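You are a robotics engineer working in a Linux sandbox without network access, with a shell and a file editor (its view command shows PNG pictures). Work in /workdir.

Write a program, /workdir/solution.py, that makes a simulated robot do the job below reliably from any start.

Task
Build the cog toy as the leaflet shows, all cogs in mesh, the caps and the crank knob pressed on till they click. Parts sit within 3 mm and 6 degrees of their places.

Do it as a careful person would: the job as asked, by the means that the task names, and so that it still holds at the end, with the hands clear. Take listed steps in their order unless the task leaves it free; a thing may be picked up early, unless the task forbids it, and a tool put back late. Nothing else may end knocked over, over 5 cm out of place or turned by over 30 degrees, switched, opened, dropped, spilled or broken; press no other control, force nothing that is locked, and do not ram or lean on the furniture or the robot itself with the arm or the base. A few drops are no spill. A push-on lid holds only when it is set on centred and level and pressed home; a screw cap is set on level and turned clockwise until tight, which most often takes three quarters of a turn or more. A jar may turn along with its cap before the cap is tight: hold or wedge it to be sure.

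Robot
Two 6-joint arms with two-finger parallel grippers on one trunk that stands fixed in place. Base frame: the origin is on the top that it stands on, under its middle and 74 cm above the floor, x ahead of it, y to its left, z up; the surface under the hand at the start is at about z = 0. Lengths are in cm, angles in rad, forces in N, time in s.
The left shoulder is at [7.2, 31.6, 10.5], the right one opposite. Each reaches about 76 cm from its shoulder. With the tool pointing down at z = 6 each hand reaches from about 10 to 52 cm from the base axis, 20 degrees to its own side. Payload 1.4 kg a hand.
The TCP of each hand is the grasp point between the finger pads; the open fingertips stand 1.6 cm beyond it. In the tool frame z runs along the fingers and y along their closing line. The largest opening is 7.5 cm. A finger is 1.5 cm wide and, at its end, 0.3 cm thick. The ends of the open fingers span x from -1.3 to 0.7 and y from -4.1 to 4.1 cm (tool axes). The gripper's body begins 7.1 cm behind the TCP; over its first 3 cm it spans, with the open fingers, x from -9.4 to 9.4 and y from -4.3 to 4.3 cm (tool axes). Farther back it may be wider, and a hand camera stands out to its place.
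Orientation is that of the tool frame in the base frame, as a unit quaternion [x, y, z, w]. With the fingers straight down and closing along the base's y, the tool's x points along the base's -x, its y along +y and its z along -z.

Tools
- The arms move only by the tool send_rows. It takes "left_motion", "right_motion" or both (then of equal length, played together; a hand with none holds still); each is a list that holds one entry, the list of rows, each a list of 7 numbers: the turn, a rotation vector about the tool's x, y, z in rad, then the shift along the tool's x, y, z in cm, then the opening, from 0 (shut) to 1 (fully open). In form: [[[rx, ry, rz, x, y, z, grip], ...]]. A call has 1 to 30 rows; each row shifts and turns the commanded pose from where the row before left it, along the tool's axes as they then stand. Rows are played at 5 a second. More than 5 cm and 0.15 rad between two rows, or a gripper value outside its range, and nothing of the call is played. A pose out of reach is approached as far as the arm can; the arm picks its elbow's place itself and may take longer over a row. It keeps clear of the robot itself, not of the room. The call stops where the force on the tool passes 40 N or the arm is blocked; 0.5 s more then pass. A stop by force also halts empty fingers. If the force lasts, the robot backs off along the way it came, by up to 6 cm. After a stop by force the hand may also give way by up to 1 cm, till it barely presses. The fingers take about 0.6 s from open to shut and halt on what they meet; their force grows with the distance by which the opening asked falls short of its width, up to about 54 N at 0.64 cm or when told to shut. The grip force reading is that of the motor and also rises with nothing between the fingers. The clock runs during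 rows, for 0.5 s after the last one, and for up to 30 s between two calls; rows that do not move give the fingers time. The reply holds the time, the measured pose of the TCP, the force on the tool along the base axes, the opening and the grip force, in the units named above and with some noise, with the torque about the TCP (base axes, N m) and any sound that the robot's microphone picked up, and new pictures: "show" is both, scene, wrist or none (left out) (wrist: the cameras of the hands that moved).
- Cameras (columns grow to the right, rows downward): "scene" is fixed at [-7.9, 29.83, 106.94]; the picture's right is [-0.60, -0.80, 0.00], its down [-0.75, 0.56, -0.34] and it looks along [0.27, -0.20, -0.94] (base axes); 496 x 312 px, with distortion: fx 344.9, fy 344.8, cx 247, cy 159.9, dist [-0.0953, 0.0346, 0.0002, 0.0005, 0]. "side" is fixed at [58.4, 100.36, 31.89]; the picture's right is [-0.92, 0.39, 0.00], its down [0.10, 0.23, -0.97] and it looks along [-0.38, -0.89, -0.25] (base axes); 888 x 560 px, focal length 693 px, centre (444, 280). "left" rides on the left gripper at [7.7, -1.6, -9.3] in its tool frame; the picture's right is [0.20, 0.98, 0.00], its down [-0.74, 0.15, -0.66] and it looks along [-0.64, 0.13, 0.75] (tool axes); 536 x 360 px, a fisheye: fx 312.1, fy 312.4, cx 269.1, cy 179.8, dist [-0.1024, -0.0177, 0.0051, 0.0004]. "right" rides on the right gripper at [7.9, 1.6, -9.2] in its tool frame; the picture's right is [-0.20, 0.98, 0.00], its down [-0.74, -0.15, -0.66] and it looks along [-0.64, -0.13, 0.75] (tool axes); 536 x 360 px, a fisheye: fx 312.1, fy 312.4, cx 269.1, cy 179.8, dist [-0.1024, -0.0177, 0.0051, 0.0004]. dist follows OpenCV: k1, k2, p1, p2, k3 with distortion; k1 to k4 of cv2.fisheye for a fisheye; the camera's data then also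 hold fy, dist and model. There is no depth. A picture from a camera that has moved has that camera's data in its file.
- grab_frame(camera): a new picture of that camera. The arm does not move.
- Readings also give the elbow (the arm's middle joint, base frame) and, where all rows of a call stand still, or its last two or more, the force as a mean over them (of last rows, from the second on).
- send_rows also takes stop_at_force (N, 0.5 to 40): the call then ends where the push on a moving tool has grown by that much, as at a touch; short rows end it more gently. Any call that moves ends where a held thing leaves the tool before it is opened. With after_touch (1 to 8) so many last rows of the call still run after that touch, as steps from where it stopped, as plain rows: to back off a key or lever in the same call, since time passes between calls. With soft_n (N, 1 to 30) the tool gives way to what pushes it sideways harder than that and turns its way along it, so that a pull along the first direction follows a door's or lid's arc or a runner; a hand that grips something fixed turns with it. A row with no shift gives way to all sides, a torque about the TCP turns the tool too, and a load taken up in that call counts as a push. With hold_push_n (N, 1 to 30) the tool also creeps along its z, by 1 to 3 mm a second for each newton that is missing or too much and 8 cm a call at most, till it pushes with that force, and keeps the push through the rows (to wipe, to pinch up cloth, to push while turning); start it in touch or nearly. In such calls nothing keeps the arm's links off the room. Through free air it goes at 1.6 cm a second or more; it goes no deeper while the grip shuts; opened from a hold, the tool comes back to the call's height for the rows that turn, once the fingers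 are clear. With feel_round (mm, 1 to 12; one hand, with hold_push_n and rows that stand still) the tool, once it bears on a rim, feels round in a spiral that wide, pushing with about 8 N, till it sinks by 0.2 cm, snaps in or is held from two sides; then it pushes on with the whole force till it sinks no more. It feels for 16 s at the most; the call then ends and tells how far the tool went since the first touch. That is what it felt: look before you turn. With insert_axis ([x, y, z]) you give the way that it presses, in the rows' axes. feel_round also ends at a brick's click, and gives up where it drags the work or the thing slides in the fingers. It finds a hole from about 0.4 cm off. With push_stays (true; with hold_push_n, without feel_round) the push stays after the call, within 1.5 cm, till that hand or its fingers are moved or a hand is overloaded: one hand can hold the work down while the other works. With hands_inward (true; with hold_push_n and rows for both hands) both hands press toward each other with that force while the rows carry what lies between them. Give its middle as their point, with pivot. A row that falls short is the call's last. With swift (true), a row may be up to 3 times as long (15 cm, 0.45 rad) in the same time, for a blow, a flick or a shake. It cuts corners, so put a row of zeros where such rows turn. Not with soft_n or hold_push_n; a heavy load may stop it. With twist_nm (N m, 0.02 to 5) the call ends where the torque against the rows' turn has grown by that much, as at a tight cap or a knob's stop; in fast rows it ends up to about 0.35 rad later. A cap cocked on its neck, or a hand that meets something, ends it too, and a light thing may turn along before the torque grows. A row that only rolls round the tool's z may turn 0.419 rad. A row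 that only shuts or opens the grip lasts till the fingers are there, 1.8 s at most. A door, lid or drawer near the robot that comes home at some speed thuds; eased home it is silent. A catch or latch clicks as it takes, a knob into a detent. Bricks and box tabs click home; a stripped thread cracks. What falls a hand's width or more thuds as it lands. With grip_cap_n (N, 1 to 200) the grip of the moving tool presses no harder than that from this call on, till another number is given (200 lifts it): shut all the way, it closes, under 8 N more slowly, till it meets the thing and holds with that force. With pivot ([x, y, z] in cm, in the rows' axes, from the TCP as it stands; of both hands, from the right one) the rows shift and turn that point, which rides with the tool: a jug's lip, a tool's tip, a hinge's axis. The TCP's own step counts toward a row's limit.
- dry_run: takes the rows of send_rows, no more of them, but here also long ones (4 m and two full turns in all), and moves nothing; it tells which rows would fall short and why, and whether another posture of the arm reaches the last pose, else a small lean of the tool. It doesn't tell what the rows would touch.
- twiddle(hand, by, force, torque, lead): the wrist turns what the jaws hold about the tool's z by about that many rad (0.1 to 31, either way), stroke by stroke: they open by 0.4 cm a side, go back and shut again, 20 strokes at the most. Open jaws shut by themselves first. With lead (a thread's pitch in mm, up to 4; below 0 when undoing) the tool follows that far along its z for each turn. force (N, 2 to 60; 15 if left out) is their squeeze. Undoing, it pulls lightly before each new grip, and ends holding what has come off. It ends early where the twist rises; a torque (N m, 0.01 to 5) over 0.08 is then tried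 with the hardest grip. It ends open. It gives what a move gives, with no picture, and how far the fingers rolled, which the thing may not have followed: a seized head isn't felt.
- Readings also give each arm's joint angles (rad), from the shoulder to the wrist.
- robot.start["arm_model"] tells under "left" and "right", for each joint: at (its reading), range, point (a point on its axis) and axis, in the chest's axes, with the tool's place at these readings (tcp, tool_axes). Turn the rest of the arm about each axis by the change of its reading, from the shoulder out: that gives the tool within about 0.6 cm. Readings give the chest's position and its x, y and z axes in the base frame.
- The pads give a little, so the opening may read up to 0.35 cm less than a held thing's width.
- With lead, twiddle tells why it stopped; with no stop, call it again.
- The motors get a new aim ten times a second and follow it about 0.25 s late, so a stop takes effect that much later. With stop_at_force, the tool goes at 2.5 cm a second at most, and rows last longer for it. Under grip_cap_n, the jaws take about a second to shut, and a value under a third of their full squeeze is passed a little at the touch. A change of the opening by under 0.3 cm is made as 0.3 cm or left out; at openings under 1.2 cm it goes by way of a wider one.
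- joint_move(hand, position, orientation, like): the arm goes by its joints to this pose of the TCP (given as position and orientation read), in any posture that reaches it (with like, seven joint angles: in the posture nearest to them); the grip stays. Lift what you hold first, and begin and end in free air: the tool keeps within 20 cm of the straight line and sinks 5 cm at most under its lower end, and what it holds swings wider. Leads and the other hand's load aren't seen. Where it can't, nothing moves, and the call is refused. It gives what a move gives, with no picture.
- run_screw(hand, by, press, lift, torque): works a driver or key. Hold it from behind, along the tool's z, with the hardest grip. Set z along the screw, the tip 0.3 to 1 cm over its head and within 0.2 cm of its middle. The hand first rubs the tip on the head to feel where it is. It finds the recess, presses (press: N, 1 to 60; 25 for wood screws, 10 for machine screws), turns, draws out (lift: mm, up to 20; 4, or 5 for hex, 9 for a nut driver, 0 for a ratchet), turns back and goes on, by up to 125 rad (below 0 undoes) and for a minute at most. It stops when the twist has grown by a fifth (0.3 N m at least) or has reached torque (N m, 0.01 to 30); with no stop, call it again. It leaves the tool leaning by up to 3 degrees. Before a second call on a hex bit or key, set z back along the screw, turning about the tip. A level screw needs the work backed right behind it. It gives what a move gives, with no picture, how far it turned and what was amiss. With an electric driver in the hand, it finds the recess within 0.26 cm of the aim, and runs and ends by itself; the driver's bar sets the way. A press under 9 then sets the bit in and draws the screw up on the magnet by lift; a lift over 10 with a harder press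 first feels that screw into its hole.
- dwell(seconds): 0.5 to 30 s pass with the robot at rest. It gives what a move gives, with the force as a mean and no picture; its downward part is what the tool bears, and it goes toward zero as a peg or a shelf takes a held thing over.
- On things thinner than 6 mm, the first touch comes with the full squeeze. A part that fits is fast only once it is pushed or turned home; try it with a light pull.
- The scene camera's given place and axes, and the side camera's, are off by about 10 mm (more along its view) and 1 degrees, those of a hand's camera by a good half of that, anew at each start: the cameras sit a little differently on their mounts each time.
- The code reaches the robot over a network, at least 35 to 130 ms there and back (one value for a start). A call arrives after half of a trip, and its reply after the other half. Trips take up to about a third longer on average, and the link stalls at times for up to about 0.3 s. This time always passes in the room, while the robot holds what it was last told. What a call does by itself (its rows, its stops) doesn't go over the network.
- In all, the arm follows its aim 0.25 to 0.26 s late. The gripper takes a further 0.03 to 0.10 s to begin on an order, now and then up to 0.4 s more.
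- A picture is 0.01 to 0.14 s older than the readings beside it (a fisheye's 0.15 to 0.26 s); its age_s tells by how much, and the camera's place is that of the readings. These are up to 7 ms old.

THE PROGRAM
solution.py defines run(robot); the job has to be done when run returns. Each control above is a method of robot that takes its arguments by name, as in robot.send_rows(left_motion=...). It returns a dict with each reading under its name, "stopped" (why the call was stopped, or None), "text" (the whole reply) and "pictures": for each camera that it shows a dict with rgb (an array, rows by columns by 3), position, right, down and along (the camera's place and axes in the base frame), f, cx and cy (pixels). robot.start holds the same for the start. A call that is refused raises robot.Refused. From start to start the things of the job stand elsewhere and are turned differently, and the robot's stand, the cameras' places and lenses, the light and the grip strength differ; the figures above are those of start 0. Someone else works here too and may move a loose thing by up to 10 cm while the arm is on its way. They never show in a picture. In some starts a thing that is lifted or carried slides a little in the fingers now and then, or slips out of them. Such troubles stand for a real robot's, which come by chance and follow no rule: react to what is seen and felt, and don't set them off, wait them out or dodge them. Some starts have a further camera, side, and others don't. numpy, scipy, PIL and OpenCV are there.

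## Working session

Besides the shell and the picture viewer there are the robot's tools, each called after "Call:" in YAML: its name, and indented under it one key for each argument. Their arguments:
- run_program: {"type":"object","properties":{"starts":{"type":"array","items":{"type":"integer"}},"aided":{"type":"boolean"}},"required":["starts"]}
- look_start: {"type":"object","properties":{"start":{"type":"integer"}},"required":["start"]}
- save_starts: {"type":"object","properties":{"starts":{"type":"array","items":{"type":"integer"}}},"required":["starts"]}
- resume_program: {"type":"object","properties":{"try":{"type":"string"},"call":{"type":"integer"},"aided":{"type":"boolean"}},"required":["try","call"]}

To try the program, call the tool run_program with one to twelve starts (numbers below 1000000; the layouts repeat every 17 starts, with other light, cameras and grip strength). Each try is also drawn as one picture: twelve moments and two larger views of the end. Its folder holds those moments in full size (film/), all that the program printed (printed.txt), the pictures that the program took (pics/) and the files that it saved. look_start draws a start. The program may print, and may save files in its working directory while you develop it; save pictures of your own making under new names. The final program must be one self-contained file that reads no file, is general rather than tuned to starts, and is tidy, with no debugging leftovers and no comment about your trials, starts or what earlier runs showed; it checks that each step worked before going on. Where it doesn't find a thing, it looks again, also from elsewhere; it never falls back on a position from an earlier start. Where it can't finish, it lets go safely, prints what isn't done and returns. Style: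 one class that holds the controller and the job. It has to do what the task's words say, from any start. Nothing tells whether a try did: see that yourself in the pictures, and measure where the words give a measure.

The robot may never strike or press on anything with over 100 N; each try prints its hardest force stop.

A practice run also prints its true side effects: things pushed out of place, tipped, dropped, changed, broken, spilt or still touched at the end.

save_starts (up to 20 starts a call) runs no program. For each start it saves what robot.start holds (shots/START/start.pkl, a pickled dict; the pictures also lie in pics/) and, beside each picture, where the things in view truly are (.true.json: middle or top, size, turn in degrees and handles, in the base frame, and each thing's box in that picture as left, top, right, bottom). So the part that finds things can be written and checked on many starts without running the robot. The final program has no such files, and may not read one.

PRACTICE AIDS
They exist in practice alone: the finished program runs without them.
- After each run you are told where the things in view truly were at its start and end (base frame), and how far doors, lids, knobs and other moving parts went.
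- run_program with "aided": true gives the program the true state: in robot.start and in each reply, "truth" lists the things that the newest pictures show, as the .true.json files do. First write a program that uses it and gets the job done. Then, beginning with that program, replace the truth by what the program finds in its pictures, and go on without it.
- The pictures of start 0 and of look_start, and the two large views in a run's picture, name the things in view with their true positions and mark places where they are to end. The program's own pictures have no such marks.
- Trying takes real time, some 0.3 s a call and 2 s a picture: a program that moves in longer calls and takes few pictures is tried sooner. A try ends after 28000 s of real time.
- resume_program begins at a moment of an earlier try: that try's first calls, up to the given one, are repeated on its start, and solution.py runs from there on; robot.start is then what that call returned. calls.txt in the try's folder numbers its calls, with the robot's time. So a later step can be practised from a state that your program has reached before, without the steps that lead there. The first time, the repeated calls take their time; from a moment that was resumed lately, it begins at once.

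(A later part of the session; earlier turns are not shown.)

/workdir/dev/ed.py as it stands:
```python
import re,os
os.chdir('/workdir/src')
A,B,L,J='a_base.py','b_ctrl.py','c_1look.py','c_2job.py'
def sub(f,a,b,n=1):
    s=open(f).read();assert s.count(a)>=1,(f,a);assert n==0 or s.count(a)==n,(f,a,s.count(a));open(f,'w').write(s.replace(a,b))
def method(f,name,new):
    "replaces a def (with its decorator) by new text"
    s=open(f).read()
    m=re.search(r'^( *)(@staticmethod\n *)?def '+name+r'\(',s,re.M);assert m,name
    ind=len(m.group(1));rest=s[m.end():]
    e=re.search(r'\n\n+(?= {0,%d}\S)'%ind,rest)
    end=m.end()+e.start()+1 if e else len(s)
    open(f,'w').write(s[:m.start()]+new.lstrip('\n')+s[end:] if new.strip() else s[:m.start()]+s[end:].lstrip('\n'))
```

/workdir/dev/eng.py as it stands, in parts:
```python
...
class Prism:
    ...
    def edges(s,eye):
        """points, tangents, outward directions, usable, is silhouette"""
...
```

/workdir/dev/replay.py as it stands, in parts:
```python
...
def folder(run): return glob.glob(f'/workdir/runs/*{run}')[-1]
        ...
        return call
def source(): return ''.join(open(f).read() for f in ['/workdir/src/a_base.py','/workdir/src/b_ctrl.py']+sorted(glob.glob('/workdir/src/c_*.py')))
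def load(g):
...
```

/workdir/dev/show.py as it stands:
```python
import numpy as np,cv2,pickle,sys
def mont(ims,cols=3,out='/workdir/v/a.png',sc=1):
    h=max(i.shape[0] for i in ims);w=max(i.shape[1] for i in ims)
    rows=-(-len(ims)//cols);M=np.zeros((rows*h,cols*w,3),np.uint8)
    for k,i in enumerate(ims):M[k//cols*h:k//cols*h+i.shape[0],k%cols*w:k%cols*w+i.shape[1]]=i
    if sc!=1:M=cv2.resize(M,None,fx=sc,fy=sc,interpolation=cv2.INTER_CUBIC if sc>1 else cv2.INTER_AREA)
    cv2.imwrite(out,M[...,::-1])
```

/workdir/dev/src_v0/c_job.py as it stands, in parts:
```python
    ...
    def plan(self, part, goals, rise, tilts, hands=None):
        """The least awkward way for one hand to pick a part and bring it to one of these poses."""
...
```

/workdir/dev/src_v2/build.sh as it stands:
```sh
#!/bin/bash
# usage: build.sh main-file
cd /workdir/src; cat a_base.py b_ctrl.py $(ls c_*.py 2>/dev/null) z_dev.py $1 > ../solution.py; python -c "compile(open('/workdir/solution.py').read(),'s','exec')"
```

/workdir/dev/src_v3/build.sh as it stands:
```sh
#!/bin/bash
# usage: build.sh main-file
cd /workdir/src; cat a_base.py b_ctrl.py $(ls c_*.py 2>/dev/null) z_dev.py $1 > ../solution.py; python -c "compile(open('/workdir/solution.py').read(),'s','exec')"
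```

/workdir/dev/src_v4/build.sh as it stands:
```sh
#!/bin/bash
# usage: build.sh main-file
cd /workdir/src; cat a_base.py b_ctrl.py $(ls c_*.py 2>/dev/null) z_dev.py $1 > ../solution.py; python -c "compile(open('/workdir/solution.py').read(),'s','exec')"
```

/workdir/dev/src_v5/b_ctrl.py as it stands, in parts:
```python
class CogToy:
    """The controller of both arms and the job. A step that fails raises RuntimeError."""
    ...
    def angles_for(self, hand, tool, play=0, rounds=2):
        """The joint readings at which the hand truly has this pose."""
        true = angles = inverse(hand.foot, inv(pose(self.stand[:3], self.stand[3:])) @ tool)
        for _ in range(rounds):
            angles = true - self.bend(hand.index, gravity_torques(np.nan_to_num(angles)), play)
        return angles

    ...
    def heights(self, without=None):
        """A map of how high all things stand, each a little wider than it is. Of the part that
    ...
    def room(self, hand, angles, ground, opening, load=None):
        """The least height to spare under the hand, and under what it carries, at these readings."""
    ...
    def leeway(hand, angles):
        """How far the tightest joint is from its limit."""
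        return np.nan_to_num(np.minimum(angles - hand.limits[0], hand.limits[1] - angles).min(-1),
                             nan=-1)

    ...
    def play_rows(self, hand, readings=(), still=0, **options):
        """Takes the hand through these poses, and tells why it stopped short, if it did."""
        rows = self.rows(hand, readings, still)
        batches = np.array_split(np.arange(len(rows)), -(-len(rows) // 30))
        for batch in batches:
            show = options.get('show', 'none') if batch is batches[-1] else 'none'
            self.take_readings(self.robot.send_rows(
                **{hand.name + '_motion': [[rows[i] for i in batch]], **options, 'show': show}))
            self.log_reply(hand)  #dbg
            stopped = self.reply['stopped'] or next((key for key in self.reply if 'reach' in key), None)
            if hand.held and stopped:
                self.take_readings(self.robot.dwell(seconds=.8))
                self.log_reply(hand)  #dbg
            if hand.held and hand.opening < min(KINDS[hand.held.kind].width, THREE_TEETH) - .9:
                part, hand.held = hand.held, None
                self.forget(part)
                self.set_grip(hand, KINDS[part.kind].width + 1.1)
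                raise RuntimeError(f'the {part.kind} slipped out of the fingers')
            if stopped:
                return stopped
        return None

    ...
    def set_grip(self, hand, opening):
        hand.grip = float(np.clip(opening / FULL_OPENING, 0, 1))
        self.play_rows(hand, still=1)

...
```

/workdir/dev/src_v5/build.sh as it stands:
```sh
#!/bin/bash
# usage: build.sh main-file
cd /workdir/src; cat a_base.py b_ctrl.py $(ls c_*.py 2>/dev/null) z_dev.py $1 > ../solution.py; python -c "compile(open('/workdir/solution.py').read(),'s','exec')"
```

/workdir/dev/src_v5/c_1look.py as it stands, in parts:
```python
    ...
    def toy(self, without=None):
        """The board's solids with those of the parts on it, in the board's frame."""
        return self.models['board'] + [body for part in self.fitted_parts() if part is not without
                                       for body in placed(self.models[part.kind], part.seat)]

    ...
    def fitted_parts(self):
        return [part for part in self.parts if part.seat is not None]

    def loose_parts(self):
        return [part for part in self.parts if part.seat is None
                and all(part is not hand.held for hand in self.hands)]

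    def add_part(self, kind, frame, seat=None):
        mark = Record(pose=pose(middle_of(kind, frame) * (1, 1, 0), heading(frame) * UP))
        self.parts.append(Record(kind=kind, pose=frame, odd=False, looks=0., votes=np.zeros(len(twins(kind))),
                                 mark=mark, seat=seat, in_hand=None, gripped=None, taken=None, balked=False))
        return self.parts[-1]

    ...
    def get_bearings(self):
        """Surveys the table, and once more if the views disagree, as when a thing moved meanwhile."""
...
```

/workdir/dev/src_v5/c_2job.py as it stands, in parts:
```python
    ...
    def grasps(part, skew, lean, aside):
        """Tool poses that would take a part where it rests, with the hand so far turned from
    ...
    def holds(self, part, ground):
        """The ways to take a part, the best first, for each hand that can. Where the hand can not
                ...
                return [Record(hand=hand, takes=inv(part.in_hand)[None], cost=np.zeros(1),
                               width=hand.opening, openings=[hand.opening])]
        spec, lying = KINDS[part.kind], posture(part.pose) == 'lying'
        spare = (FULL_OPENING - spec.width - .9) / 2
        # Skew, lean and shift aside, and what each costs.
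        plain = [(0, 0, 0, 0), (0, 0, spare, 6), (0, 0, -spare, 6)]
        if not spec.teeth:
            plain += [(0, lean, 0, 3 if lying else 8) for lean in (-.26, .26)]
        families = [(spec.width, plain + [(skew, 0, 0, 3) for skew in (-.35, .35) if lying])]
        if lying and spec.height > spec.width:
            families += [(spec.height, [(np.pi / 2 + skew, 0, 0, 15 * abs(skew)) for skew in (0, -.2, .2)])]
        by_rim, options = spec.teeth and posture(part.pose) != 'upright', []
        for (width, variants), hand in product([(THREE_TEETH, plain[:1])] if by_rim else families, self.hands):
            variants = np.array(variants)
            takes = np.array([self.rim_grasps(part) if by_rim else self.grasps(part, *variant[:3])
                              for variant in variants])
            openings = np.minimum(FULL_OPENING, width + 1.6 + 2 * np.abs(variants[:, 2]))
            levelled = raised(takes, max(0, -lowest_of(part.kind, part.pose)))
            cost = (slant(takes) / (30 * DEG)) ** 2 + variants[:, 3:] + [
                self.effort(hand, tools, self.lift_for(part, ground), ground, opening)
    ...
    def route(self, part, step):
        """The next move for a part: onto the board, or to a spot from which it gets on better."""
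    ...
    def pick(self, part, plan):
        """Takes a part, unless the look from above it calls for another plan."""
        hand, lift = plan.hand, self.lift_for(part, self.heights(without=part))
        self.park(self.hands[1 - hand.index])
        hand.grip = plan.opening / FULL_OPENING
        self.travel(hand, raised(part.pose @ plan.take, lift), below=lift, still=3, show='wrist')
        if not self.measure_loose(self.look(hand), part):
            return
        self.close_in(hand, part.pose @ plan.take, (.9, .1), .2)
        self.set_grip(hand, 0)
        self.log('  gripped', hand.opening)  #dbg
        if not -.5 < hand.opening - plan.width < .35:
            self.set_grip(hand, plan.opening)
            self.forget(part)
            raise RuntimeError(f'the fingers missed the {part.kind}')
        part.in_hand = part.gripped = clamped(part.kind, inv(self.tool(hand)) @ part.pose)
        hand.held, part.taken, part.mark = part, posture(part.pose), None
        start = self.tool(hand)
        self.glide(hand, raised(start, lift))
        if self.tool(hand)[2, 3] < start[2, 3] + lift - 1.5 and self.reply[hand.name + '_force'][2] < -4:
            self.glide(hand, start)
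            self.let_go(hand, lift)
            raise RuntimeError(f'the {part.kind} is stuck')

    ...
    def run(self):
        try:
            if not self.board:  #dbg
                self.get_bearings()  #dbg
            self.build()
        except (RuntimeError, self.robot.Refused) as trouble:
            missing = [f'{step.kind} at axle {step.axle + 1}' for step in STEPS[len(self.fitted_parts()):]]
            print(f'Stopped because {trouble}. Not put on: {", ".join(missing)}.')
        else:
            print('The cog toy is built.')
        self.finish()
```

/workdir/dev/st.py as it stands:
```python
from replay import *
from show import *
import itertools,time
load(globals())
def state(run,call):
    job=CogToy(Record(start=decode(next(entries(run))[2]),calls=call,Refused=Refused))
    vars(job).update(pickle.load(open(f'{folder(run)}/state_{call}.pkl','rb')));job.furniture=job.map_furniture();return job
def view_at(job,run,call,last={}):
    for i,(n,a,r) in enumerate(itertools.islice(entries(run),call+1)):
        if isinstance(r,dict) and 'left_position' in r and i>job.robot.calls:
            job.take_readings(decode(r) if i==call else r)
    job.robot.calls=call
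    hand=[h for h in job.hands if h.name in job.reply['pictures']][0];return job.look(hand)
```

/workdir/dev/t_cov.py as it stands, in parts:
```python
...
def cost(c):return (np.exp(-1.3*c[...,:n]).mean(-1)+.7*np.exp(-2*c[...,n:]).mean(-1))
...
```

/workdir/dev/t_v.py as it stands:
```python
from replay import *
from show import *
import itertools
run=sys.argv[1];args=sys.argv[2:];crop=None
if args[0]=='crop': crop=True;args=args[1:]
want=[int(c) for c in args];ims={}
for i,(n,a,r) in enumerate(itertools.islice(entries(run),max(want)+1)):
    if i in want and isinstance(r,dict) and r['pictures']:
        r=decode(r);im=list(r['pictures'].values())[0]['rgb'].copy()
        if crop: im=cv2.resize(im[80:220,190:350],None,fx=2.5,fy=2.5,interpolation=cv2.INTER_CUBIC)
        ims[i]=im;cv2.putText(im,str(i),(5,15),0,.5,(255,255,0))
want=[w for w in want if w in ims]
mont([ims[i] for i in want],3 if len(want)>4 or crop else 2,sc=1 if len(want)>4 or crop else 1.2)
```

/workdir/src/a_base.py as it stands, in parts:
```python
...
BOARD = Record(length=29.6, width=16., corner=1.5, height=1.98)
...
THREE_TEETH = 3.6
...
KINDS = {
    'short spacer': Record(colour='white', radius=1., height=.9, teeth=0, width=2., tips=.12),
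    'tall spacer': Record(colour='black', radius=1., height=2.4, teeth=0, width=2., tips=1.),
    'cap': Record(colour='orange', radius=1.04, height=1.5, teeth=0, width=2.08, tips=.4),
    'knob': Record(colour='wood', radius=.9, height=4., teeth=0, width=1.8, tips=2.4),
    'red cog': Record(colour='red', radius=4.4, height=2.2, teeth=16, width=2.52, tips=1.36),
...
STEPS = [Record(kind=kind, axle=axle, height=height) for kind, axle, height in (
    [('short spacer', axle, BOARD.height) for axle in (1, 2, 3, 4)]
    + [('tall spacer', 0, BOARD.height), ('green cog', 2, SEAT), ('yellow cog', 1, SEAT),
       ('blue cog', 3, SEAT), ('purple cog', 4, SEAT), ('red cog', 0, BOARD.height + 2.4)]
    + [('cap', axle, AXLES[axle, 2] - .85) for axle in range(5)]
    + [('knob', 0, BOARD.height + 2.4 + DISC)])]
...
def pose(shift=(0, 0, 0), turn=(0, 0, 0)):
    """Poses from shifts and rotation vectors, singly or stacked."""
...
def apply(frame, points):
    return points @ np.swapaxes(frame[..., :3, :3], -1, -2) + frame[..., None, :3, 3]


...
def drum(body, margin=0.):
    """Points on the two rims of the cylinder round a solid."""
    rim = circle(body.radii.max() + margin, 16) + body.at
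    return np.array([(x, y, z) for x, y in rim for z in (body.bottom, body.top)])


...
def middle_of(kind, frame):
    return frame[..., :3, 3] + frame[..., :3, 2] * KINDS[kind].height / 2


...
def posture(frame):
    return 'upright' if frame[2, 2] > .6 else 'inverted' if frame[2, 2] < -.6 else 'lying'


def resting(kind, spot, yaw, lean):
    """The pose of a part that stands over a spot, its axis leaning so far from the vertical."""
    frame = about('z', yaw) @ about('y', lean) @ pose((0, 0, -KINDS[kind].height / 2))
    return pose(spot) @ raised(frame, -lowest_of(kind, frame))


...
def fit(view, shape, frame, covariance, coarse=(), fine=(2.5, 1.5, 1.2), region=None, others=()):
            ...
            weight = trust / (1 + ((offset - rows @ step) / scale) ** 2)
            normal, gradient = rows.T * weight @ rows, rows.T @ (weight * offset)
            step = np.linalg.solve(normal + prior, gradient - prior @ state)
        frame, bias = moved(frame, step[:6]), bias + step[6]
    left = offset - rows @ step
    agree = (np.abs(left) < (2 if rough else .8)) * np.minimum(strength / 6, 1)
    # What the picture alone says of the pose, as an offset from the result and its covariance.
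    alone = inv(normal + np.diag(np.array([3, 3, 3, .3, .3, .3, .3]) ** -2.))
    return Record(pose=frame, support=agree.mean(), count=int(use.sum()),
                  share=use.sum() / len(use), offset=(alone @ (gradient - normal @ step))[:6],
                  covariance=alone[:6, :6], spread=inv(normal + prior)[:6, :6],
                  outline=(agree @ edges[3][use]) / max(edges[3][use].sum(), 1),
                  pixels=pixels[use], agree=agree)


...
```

View /workdir/runs/024_start8/film.png

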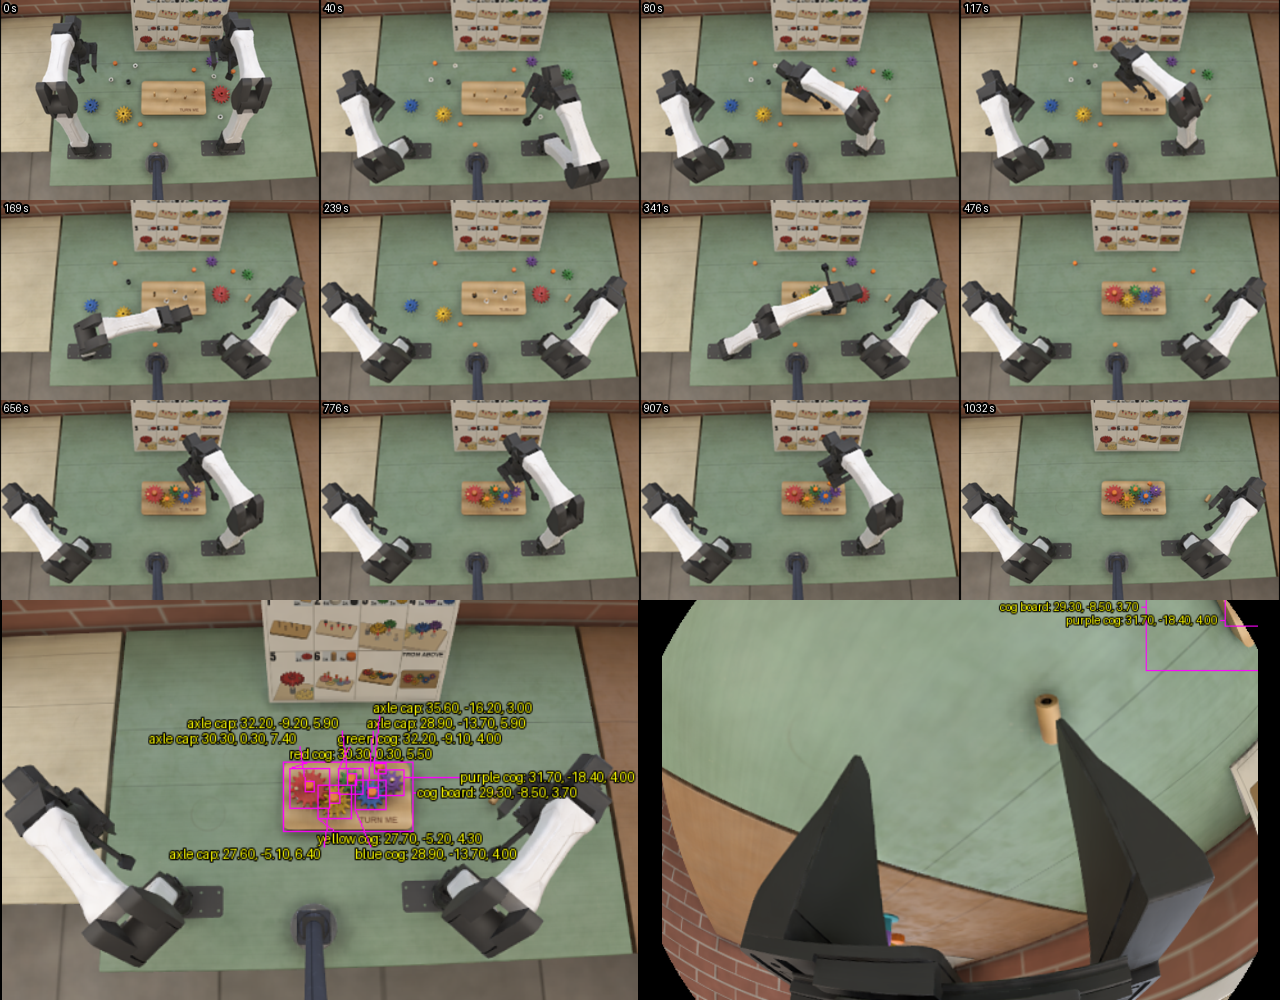

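```bash
cd /workdir/dev; ls ../runs/024_start8/state_4[0-3]* | tr '\n' ' '; cat > t_g.py <<'E'
from st import *
run,call=sys.argv[1],int(sys.argv[2])
job=state(run,call)
step=STEPS[len(job.fitted_parts())]
for part in job.loose_parts():
    print(part.kind,middle_of(part.kind,part.pose),part.pose[:3,2],posture(part.pose),part.odd)
    if part.kind!=step.kind: continue
    g=job.heights(without=part)
    for o in job.holds(part,g): print(o.hand.name,o.width,len(o.cost),o.cost[:4])
    for skew in np.arange(0,np.pi,.2):
        t=job.grasps(part,skew,0,0)
        out=[]
        for hand in job.hands:
            a=job.angles_for(hand,t);ok=job.leeway(hand,a)>0
            out.append([round(float(job.room(hand,a[ok],g,op).max()),2) if ok.any() else None for op in (3.7,3.2,2.8)])
        print(round(skew,1),out)
    print(job.route(part,step))
E
python t_g.py 024_start8 417 2>&1 | tail -30; python t_v.py 024_start8 413 415 417
```

```text
../runs/024_start8/state_409.pkl ../runs/024_start8/state_410.pkl ../runs/024_start8/state_417.pkl ../runs/024_start8/state_423.pkl ../runs/024_start8/state_429.pkl ../runs/024_start8/state_435.pkl knob [ 28.53 -43.97   0.84] [-0.8  0.6 -0. ] lying False
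```

```bash
cd /workdir/dev; python t_g.py 024_start8 409 2>&1 | tail -30
```

```text
knob [ 28.53 -43.97   0.84] [-0.8  0.6 -0. ] lying False
cap [ 35.18 -16.24   2.98] [ 0.75 -0.66 -0.  ] lying False
0.0 [[-2.05, -2.0, -2.0], [-2.0, -2.0, -2.0]]
0.2 [[-2.05, -2.0, -2.0], [-2.0, -2.0, -2.0]]
0.4 [[-2.0, -2.0, -2.0], [-2.0, -1.92, -1.92]]
0.6 [[-2.0, -2.0, -2.0], [-1.81, -1.81, -1.81]]
0.8 [[-1.78, -1.62, -1.78], [-1.73, -1.62, -1.73]]
1.0 [[None, None, None], [-1.43, -1.46, -1.46]]
1.2 [[None, None, None], [0.08, 0.08, 0.08]]
1.4 [[None, None, None], [0.08, 0.08, 0.08]]
1.6 [[None, None, None], [0.08, 0.08, 0.08]]
1.8 [[-1.39, -1.39, -1.09], [-1.45, -1.51, -1.45]]
2.0 [[-1.7, -1.7, -1.48], [-1.85, -1.81, -1.72]]
2.2 [[-2.0, -2.0, -1.78], [-2.0, -2.0, -2.0]]
2.4 [[-2.0, -2.0, -2.0], [-2.0, -2.0, -1.92]]
2.6 [[-2.0, -2.0, -2.0], [-2.0, -2.0, -2.0]]
2.8 [[-2.0, -2.0, -2.0], [-2.0, -2.0, -2.0]]
3.0 [[-2.0, -2.0, -2.0], [-2.0, -2.0, -2.0]]
namespace(cost=inf)
```

View /workdir/v/a.png

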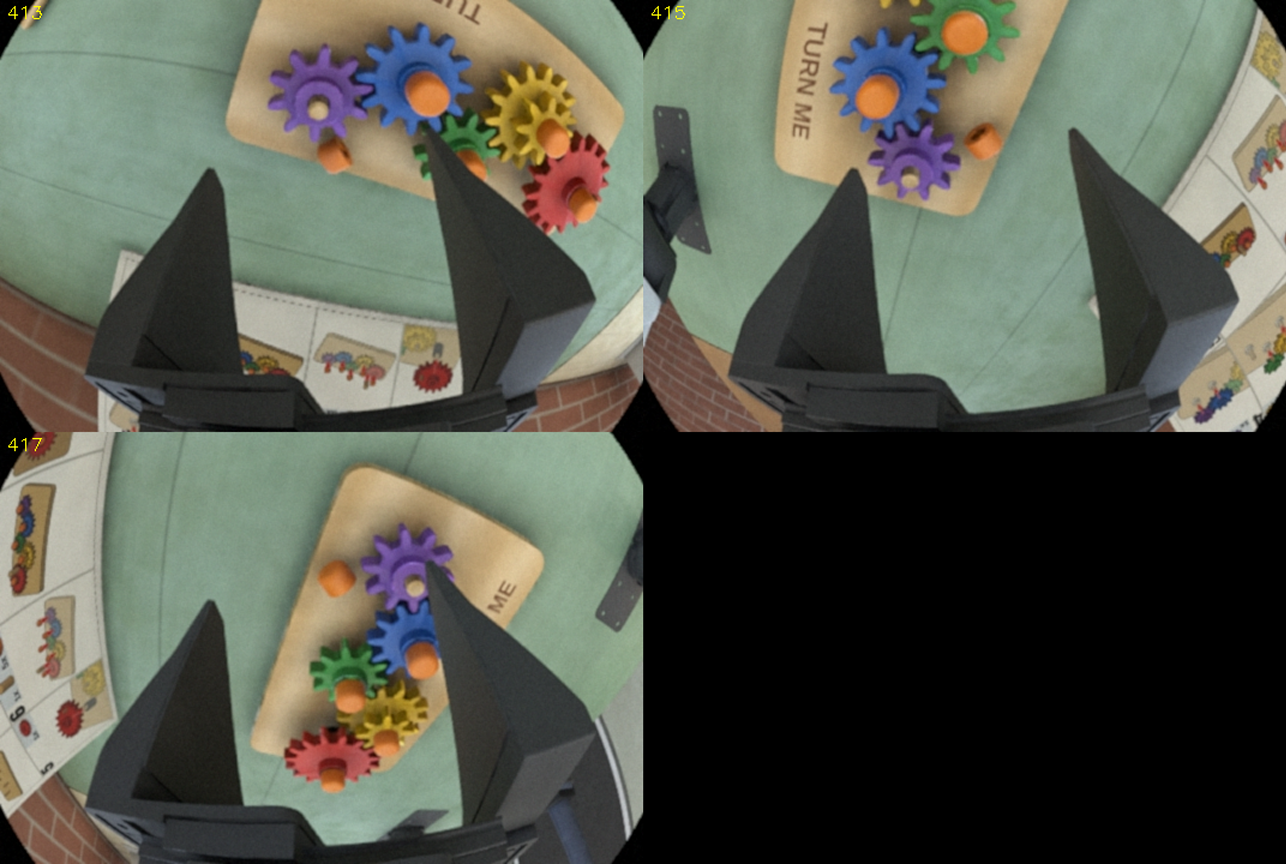

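```bash
cd /workdir/dev; cat > t_mc.py <<'E'
from st import *
# share of random resting places on the finished board from which a part can be taken
rng=np.random.default_rng(1)
res={}
for run in sys.argv[1:]:
    call=max(int(f.split('_')[-1][:-4]) for f in glob.glob(folder(run)+'/state_*.pkl'))
    job=state(run,call)
    for h in job.hands:h.held=None;h.tried=[]
    job.parts=job.fitted_parts()[:12]
    base=list(job.parts)
    for kind,lean in (('cap',np.pi/2),('cap',0),('knob',np.pi/2)):
        n=0
        while n<10:
            spot=np.array([rng.uniform(-14,14),rng.uniform(-7.3,7.3),BOARD.height])
            fr=resting(kind,spot,rng.uniform(0,6.3),lean)
            pts=apply(fr,drum(job.models[kind][0]))
            free=True
            for b in job.toy()[1:]:
                if b.bottom<4.0 and (norm(pts[:,:2]-b.at,axis=1).min()<b.radii.max()-.3 or norm(spot[:2]-b.at)<b.radii.max()):free=False
            if not free: continue
            n+=1
            job.parts=list(base);p=job.add_part(kind,job.board.pose@fr)
            step=STEPS[12] if kind=='cap' else STEPS[15]
            t=time.time();h=job.holds(p,job.heights(without=p))
            ok=bool(h) and np.isfinite(job.route(p,step).cost)
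            d=min(norm(spot[:2]-b.at)-b.radii.max() for b in job.toy()[1:])
            res.setdefault((kind,round(lean,1)),[]).append((ok,bool(h),d,time.time()-t))
for k,v in res.items():
    v=np.array(v);print(k,'ok',v[:,0].mean().round(2),'hold',v[:,1].mean().round(2),'time',v[:,3].mean().round(1),'fails at',np.sort(v[v[:,0]==0,2]).round(1))
E
time python t_mc.py 024_start0 024_start10 024_start13 024_start14 024_start16 022_start3 2>&1 | tail
```

```text
                               ~~~~~~~~~^^^^^^^^
  File "/tmp/joined.py", line 1625, in route
    onward = self.plan_fitting(there, step, ground)
  File "/tmp/joined.py", line 1569, in plan_fitting
    goals = raised(self.board.pose @ self.seats(step), end)
                                     ~~~~~~~~~~^^^^^^
  File "/tmp/joined.py", line 1553, in seats
    spot = apply(fitted['red cog'], np.array([[PIN.offset, 0, 0]]))[0] * (1, 1, 0)
                 ~~~~~~^^^^^^^^^^^
KeyError: 'red cog'
real	1m34.337s
user	1m30.944s
sys	0m1.654s
```

```bash
cd /workdir/dev; sed -i "s/job.parts=job.fitted_parts()\[:12\]/job.parts=[p for p in job.fitted_parts() if p.kind not in PRESSED]+[p for p in job.fitted_parts() if p.kind=='cap'][:4]/" t_mc.py; time python t_mc.py 024_start0 024_start10 024_start13 024_start14 024_start16 022_start3 2>&1 | tail
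```

```text
('cap', 1.6) ok 0.33 hold 0.33 time 0.7 fails at [-2.6 -2.4 -2.  -1.5 -1.4 -1.  -0.9 -0.7 -0.4 -0.3 -0.3 -0.1  0.   0.6  0.7  0.9  0.9  0.9  0.9  0.9  1.   1.1  1.3  1.4  1.4  1.5  1.5  1.6  1.7  1.7  1.7  1.8  2.   2.   2.   2.   2.   2.3  2.3
  2.4]
('cap', 0) ok 0.63 hold 0.63 time 0.6 fails at [-2.6 -2.2 -2.1 -2.  -1.9 -1.7 -1.7 -1.6 -1.5 -1.1 -1.  -1.  -0.8 -0.8 -0.4 -0.2 -0.  -0.   0.2  1.   1.2  2.1]
('knob', 1.6) ok 0.68 hold 0.68 time 1.7 fails at [-3.3 -3.1 -2.5 -2.5 -2.1 -1.8 -1.3 -1.1 -1.  -0.5 -0.1 -0.   0.1  0.4  0.7  0.7  1.   1.2  1.7]
real	2m57.794s
user	2m53.373s
sys	0m2.084s
```

```bash
cd /workdir; python - <<'E'
import sys;sys.path.insert(0,'/workdir/dev')
from ed import *
sub(J,'''        families = [(spec.width, plain + [(skew, 0, 0, 3) for skew in (-.35, .35) if lying])]
        if lying and spec.height > spec.width:
            families += [(spec.height, [(np.pi / 2 + skew, 0, 0, 15 * abs(skew)) for skew in (0, -.2, .2)])]
''','''        families = [(spec.width, plain)]
        if lying:
            skews = (-.5, -.3, .3, .5)
            families = [(spec.width, plain + [(skew, 0, 0, 35 * skew ** 2) for skew in skews]),
                        (spec.height, [(np.pi / 2 + skew, 0, 0, 5 * (spec.height < spec.width) + 50 * skew ** 2)
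                                       for skew in (0, *skews) if abs(skew) * spec.height < 1.3])]
''')
sub(B,'''hand.opening < min(KINDS[hand.held.kind].width, THREE_TEETH) - .9:''','''hand.opening < .6 * hand.held.width:''')
sub(B,'''self.set_grip(hand, KINDS[part.kind].width + 1.1)''','''self.set_grip(hand, part.width + 1.1)''')
sub(J,'''hand.held, part.taken, part.mark = part, posture(part.pose), None''','''hand.held, part.taken, part.width, part.mark = part, posture(part.pose), plan.width, None''')
sub(L,'''mark=mark, seat=seat, in_hand=None, gripped=None, taken=None, balked=False))''','''mark=mark, seat=seat, in_hand=None, gripped=None, taken=None, width=None, balked=False))''')
E
cd dev; time python t_mc.py 024_start0 024_start10 024_start13 024_start14 024_start16 022_start3 2>&1 | tail
```

```text
('cap', 1.6) ok 0.48 hold 0.48 time 1.1 fails at [-2.6 -2.4 -2.  -1.5 -1.4 -1.  -0.9 -0.7 -0.4 -0.3 -0.3 -0.1  0.   0.6  0.7  0.9  0.9  0.9  0.9  0.9  1.1  1.4  1.4  1.5  1.6  1.7  1.7  1.8  2.   2.   2.3]
('cap', 0) ok 0.63 hold 0.63 time 0.6 fails at [-2.6 -2.2 -2.1 -2.  -1.9 -1.7 -1.7 -1.6 -1.5 -1.1 -1.  -1.  -0.8 -0.8 -0.4 -0.2 -0.  -0.   0.2  1.   1.2  2.1]
('knob', 1.6) ok 0.67 hold 0.67 time 1.8 fails at [-3.3 -3.1 -2.5 -2.5 -2.1 -1.8 -1.3 -1.1 -1.  -0.5 -0.1 -0.   0.1  0.4  0.6  0.7  0.7  1.   1.2  1.7]
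real	3m29.396s
user	3m24.999s
sys	0m2.579s
```

```bash
cd /workdir; cat src/m_resume.py; echo '["024_start8", 409, 2]' > dev/resume.json; src/build.sh m_resume.py; sed -n 405,412p runs/024_start8/calls.txt | cut -c1-150
```

```text
def run(robot):
    import json, glob
    run, call, steps = json.load(open('/workdir/dev/resume.json'))
    folder = glob.glob(f'/workdir/runs/{run}')[0]
    first = _pickle.load(open(folder + '/replies.pkl', 'rb'))[2]
    recorder = Recorder(robot)
    recorder.start = {**first, **robot.start}
    job = CogToy(recorder)
    restore(job, f'{folder}/state_{call}.pkl')
    job.take_readings(robot.start)
    del STEPS[len(job.fitted_parts()) + steps:]
    job.run()
    LOG.flush()
    print('; '.join(line.strip().replace('TROUBLE ', '')[:60] for line in open('log.txt') if 'TROUBLE' in line)[:500])
405 613.1 s send_rows
406 615.3 s send_rows
407 616.5 s send_rows
408 617.5 s send_rows
409 618.8 s send_rows
410 620.3 s send_rows
411 621.5 s send_rows
412 621.6 s dry_run
```

Call:
resume_program:
  try: "024_start8"
  call: 409
  aided: true

```text
start 8: the program ran to its end; ended at 751 s after 77 calls; force stops 0; side effects: none; picture: runs/025_start8/film.png
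truly, at the start (base frame, cm): cog board middle [29.3, -8.5, 3.7], turned -91.0 degrees; red cog middle [30.7, -31.0, 1.1], turned -89.0 degrees; tall spacer middle [37.7, 12.4, 1.2], turned -70.0 degrees; yellow cog middle [22.2, 14.6, 1.4], turned -79.0 degrees; short spacer middle [46.0, 9.2, 0.5], turned 131.0 degrees; green cog middle [40.4, -45.2, 1.1], turned 23.0 degrees; short spacer middle [39.2, 20.8, 0.5], turned -136.0 degrees; blue cog middle [26.7, 29.8, 1.1], turned 63.0 degrees; short spacer middle [39.7, -28.3, 0.5], turned -37.0 degrees; purple cog middle [47.6, -28.1, 1.1], turned 119.0 degrees; short spacer middle [20.0, -29.8, 0.5], turned -110.0 degrees; axle cap middle [8.2, 0.5, 0.8], turned -146.0 degrees; axle cap middle [47.6, 19.0, 0.8], turned -53.0 degrees; axle cap middle [17.5, 7.1, 0.8], turned -85.0 degrees; axle cap middle [42.1, -38.1, 0.8], turned -83.0 degrees; axle cap middle [43.2, -18.9, 0.8], turned 153.0 degrees
truly, at the end (base frame, cm): cog board middle [29.3, -8.5, 3.7], turned -91.0 degrees; red cog middle [30.3, 0.2, 5.5], turned 97.0 degrees; tall spacer middle [30.3, 0.3, 3.2], turned -10.0 degrees; yellow cog middle [27.7, -5.2, 4.3], turned -114.0 degrees; short spacer middle [31.7, -18.4, 2.5], turned 24.0 degrees; green cog middle [32.2, -9.1, 4.0], turned 44.0 degrees; short spacer middle [28.9, -13.7, 2.5], turned -109.0 degrees; blue cog middle [28.9, -13.7, 4.0], turned 107.0 degrees; short spacer middle [27.7, -5.1, 2.5], turned 23.0 degrees; purple cog middle [31.7, -18.4, 4.0], turned 48.0 degrees; short spacer middle [32.2, -9.2, 2.5], turned -18.0 degrees; axle cap middle [28.9, -13.7, 5.9], turned -9.0 degrees; axle cap middle [31.7, -18.5, 5.9], turned -98.0 degrees; axle cap middle [30.3,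 0.3, 7.4], turned 1.0 degrees; axle cap middle [32.2, -9.2, 5.9], turned -23.0 degrees; axle cap middle [27.6, -5.1, 6.4], turned -163.0 degrees
The cog toy is built.
```

```bash
cd /workdir; python - <<'E'
import sys;sys.path.insert(0,'/workdir/dev')
from ed import *
sub(J,'''            if not self.board:  #dbg
                self.get_bearings()  #dbg
''','''            self.get_bearings()
''')
sub('/workdir/src/m_resume.py','''    job.run()''','''    job.get_bearings = lambda: None
    job.run()''')
sub(A,'''    return Record(pose=frame, support=agree.mean(), count=int(use.sum()),
                  share=use.sum() / len(use), offset=(alone @ (gradient - normal @ step))[:6],
                  covariance=alone[:6, :6], spread=inv(normal + prior)[:6, :6],
                  outline=(agree @ edges[3][use]) / max(edges[3][use].sum(), 1),
                  pixels=pixels[use], agree=agree)''','''    return Record(pose=frame, support=agree.mean(), count=int(use.sum()), share=use.mean(),
                  spread=inv(normal + prior)[:6, :6], pixels=pixels[use], agree=agree,  #dbg
                  offset=(alone @ (gradient - normal @ step))[:6], covariance=alone[:6, :6])''')
E
grep -n "job.run\|get_bearings" dev/t_plan.py dev/t_p3.py | head -5
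cat > src/final.sh <<'E'
#!/bin/bash
# writes the tidy program to $1 (default: ../solution.py)
cd /workdir/src; out=${1:-/workdir/solution.py}
cat a_base.py b_ctrl.py c_1look.py c_2job.py | grep -v '#dbg' | cat -s > /tmp/stripped.py
python - "$out" <<'P'
import re,sys
a=open('/workdir/src/a_base.py').read()+open('/workdir/src/b_ctrl.py').read()+open('/workdir/src/c_1look.py').read()+open('/workdir/src/c_2job.py').read()
t='\n'.join(l for l in a.split('\n') if '#dbg' not in l)
t=re.sub(r'\n\n\n+(?=    )','\n\n',t)
t=re.sub(r'\n{4,}','\n\n\n',t).rstrip('\n')+'\n\n\ndef run(robot):\n    CogToy(robot).run()\n'
compile(t,'s','exec');open(sys.argv[1],'w').write(t)
P
E
chmod +x src/final.sh; src/final.sh /tmp/final.py; wc /tmp/final.py; grep -n "log\|dbg" /tmp/final.py | head; src/build.sh m_main.py
```

```text
dev/t_plan.py:59:    job.run();print(start,'invented',need,'leaflet',job.leaflet is not None,'picks',job.moves,'robot s',round(job.rows/5),'cpu',round(time.time()-t),flush=True)
dev/t_p3.py:10:    t=time.time();job.run();print(run,'picks',job.moves,'robot s',round(job.rows/5),'cpu',round(time.time()-t),flush=True)
  1929  12365 102599 /tmp/final.py
103:# Colours as log red/green, log blue/green and log brightness, each relative to the table.
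491:    logs = np.log(cv2.GaussianBlur(rgb, (0, 0), .8) + 4)
492:    return np.dstack([logs[..., 0] - logs[..., 1], logs[..., 2] - logs[..., 1], logs.mean(2)])
1040:        patches = cv2.morphologyEx(np.uint8(table > .6), cv2.MORPH_OPEN, np.ones((5, 5), np.uint8))
1181:        patch = cv2.morphologyEx(patch, cv2.MORPH_OPEN, cv2.getStructuringElement(cv2.MORPH_CROSS, (3, 3)))
```

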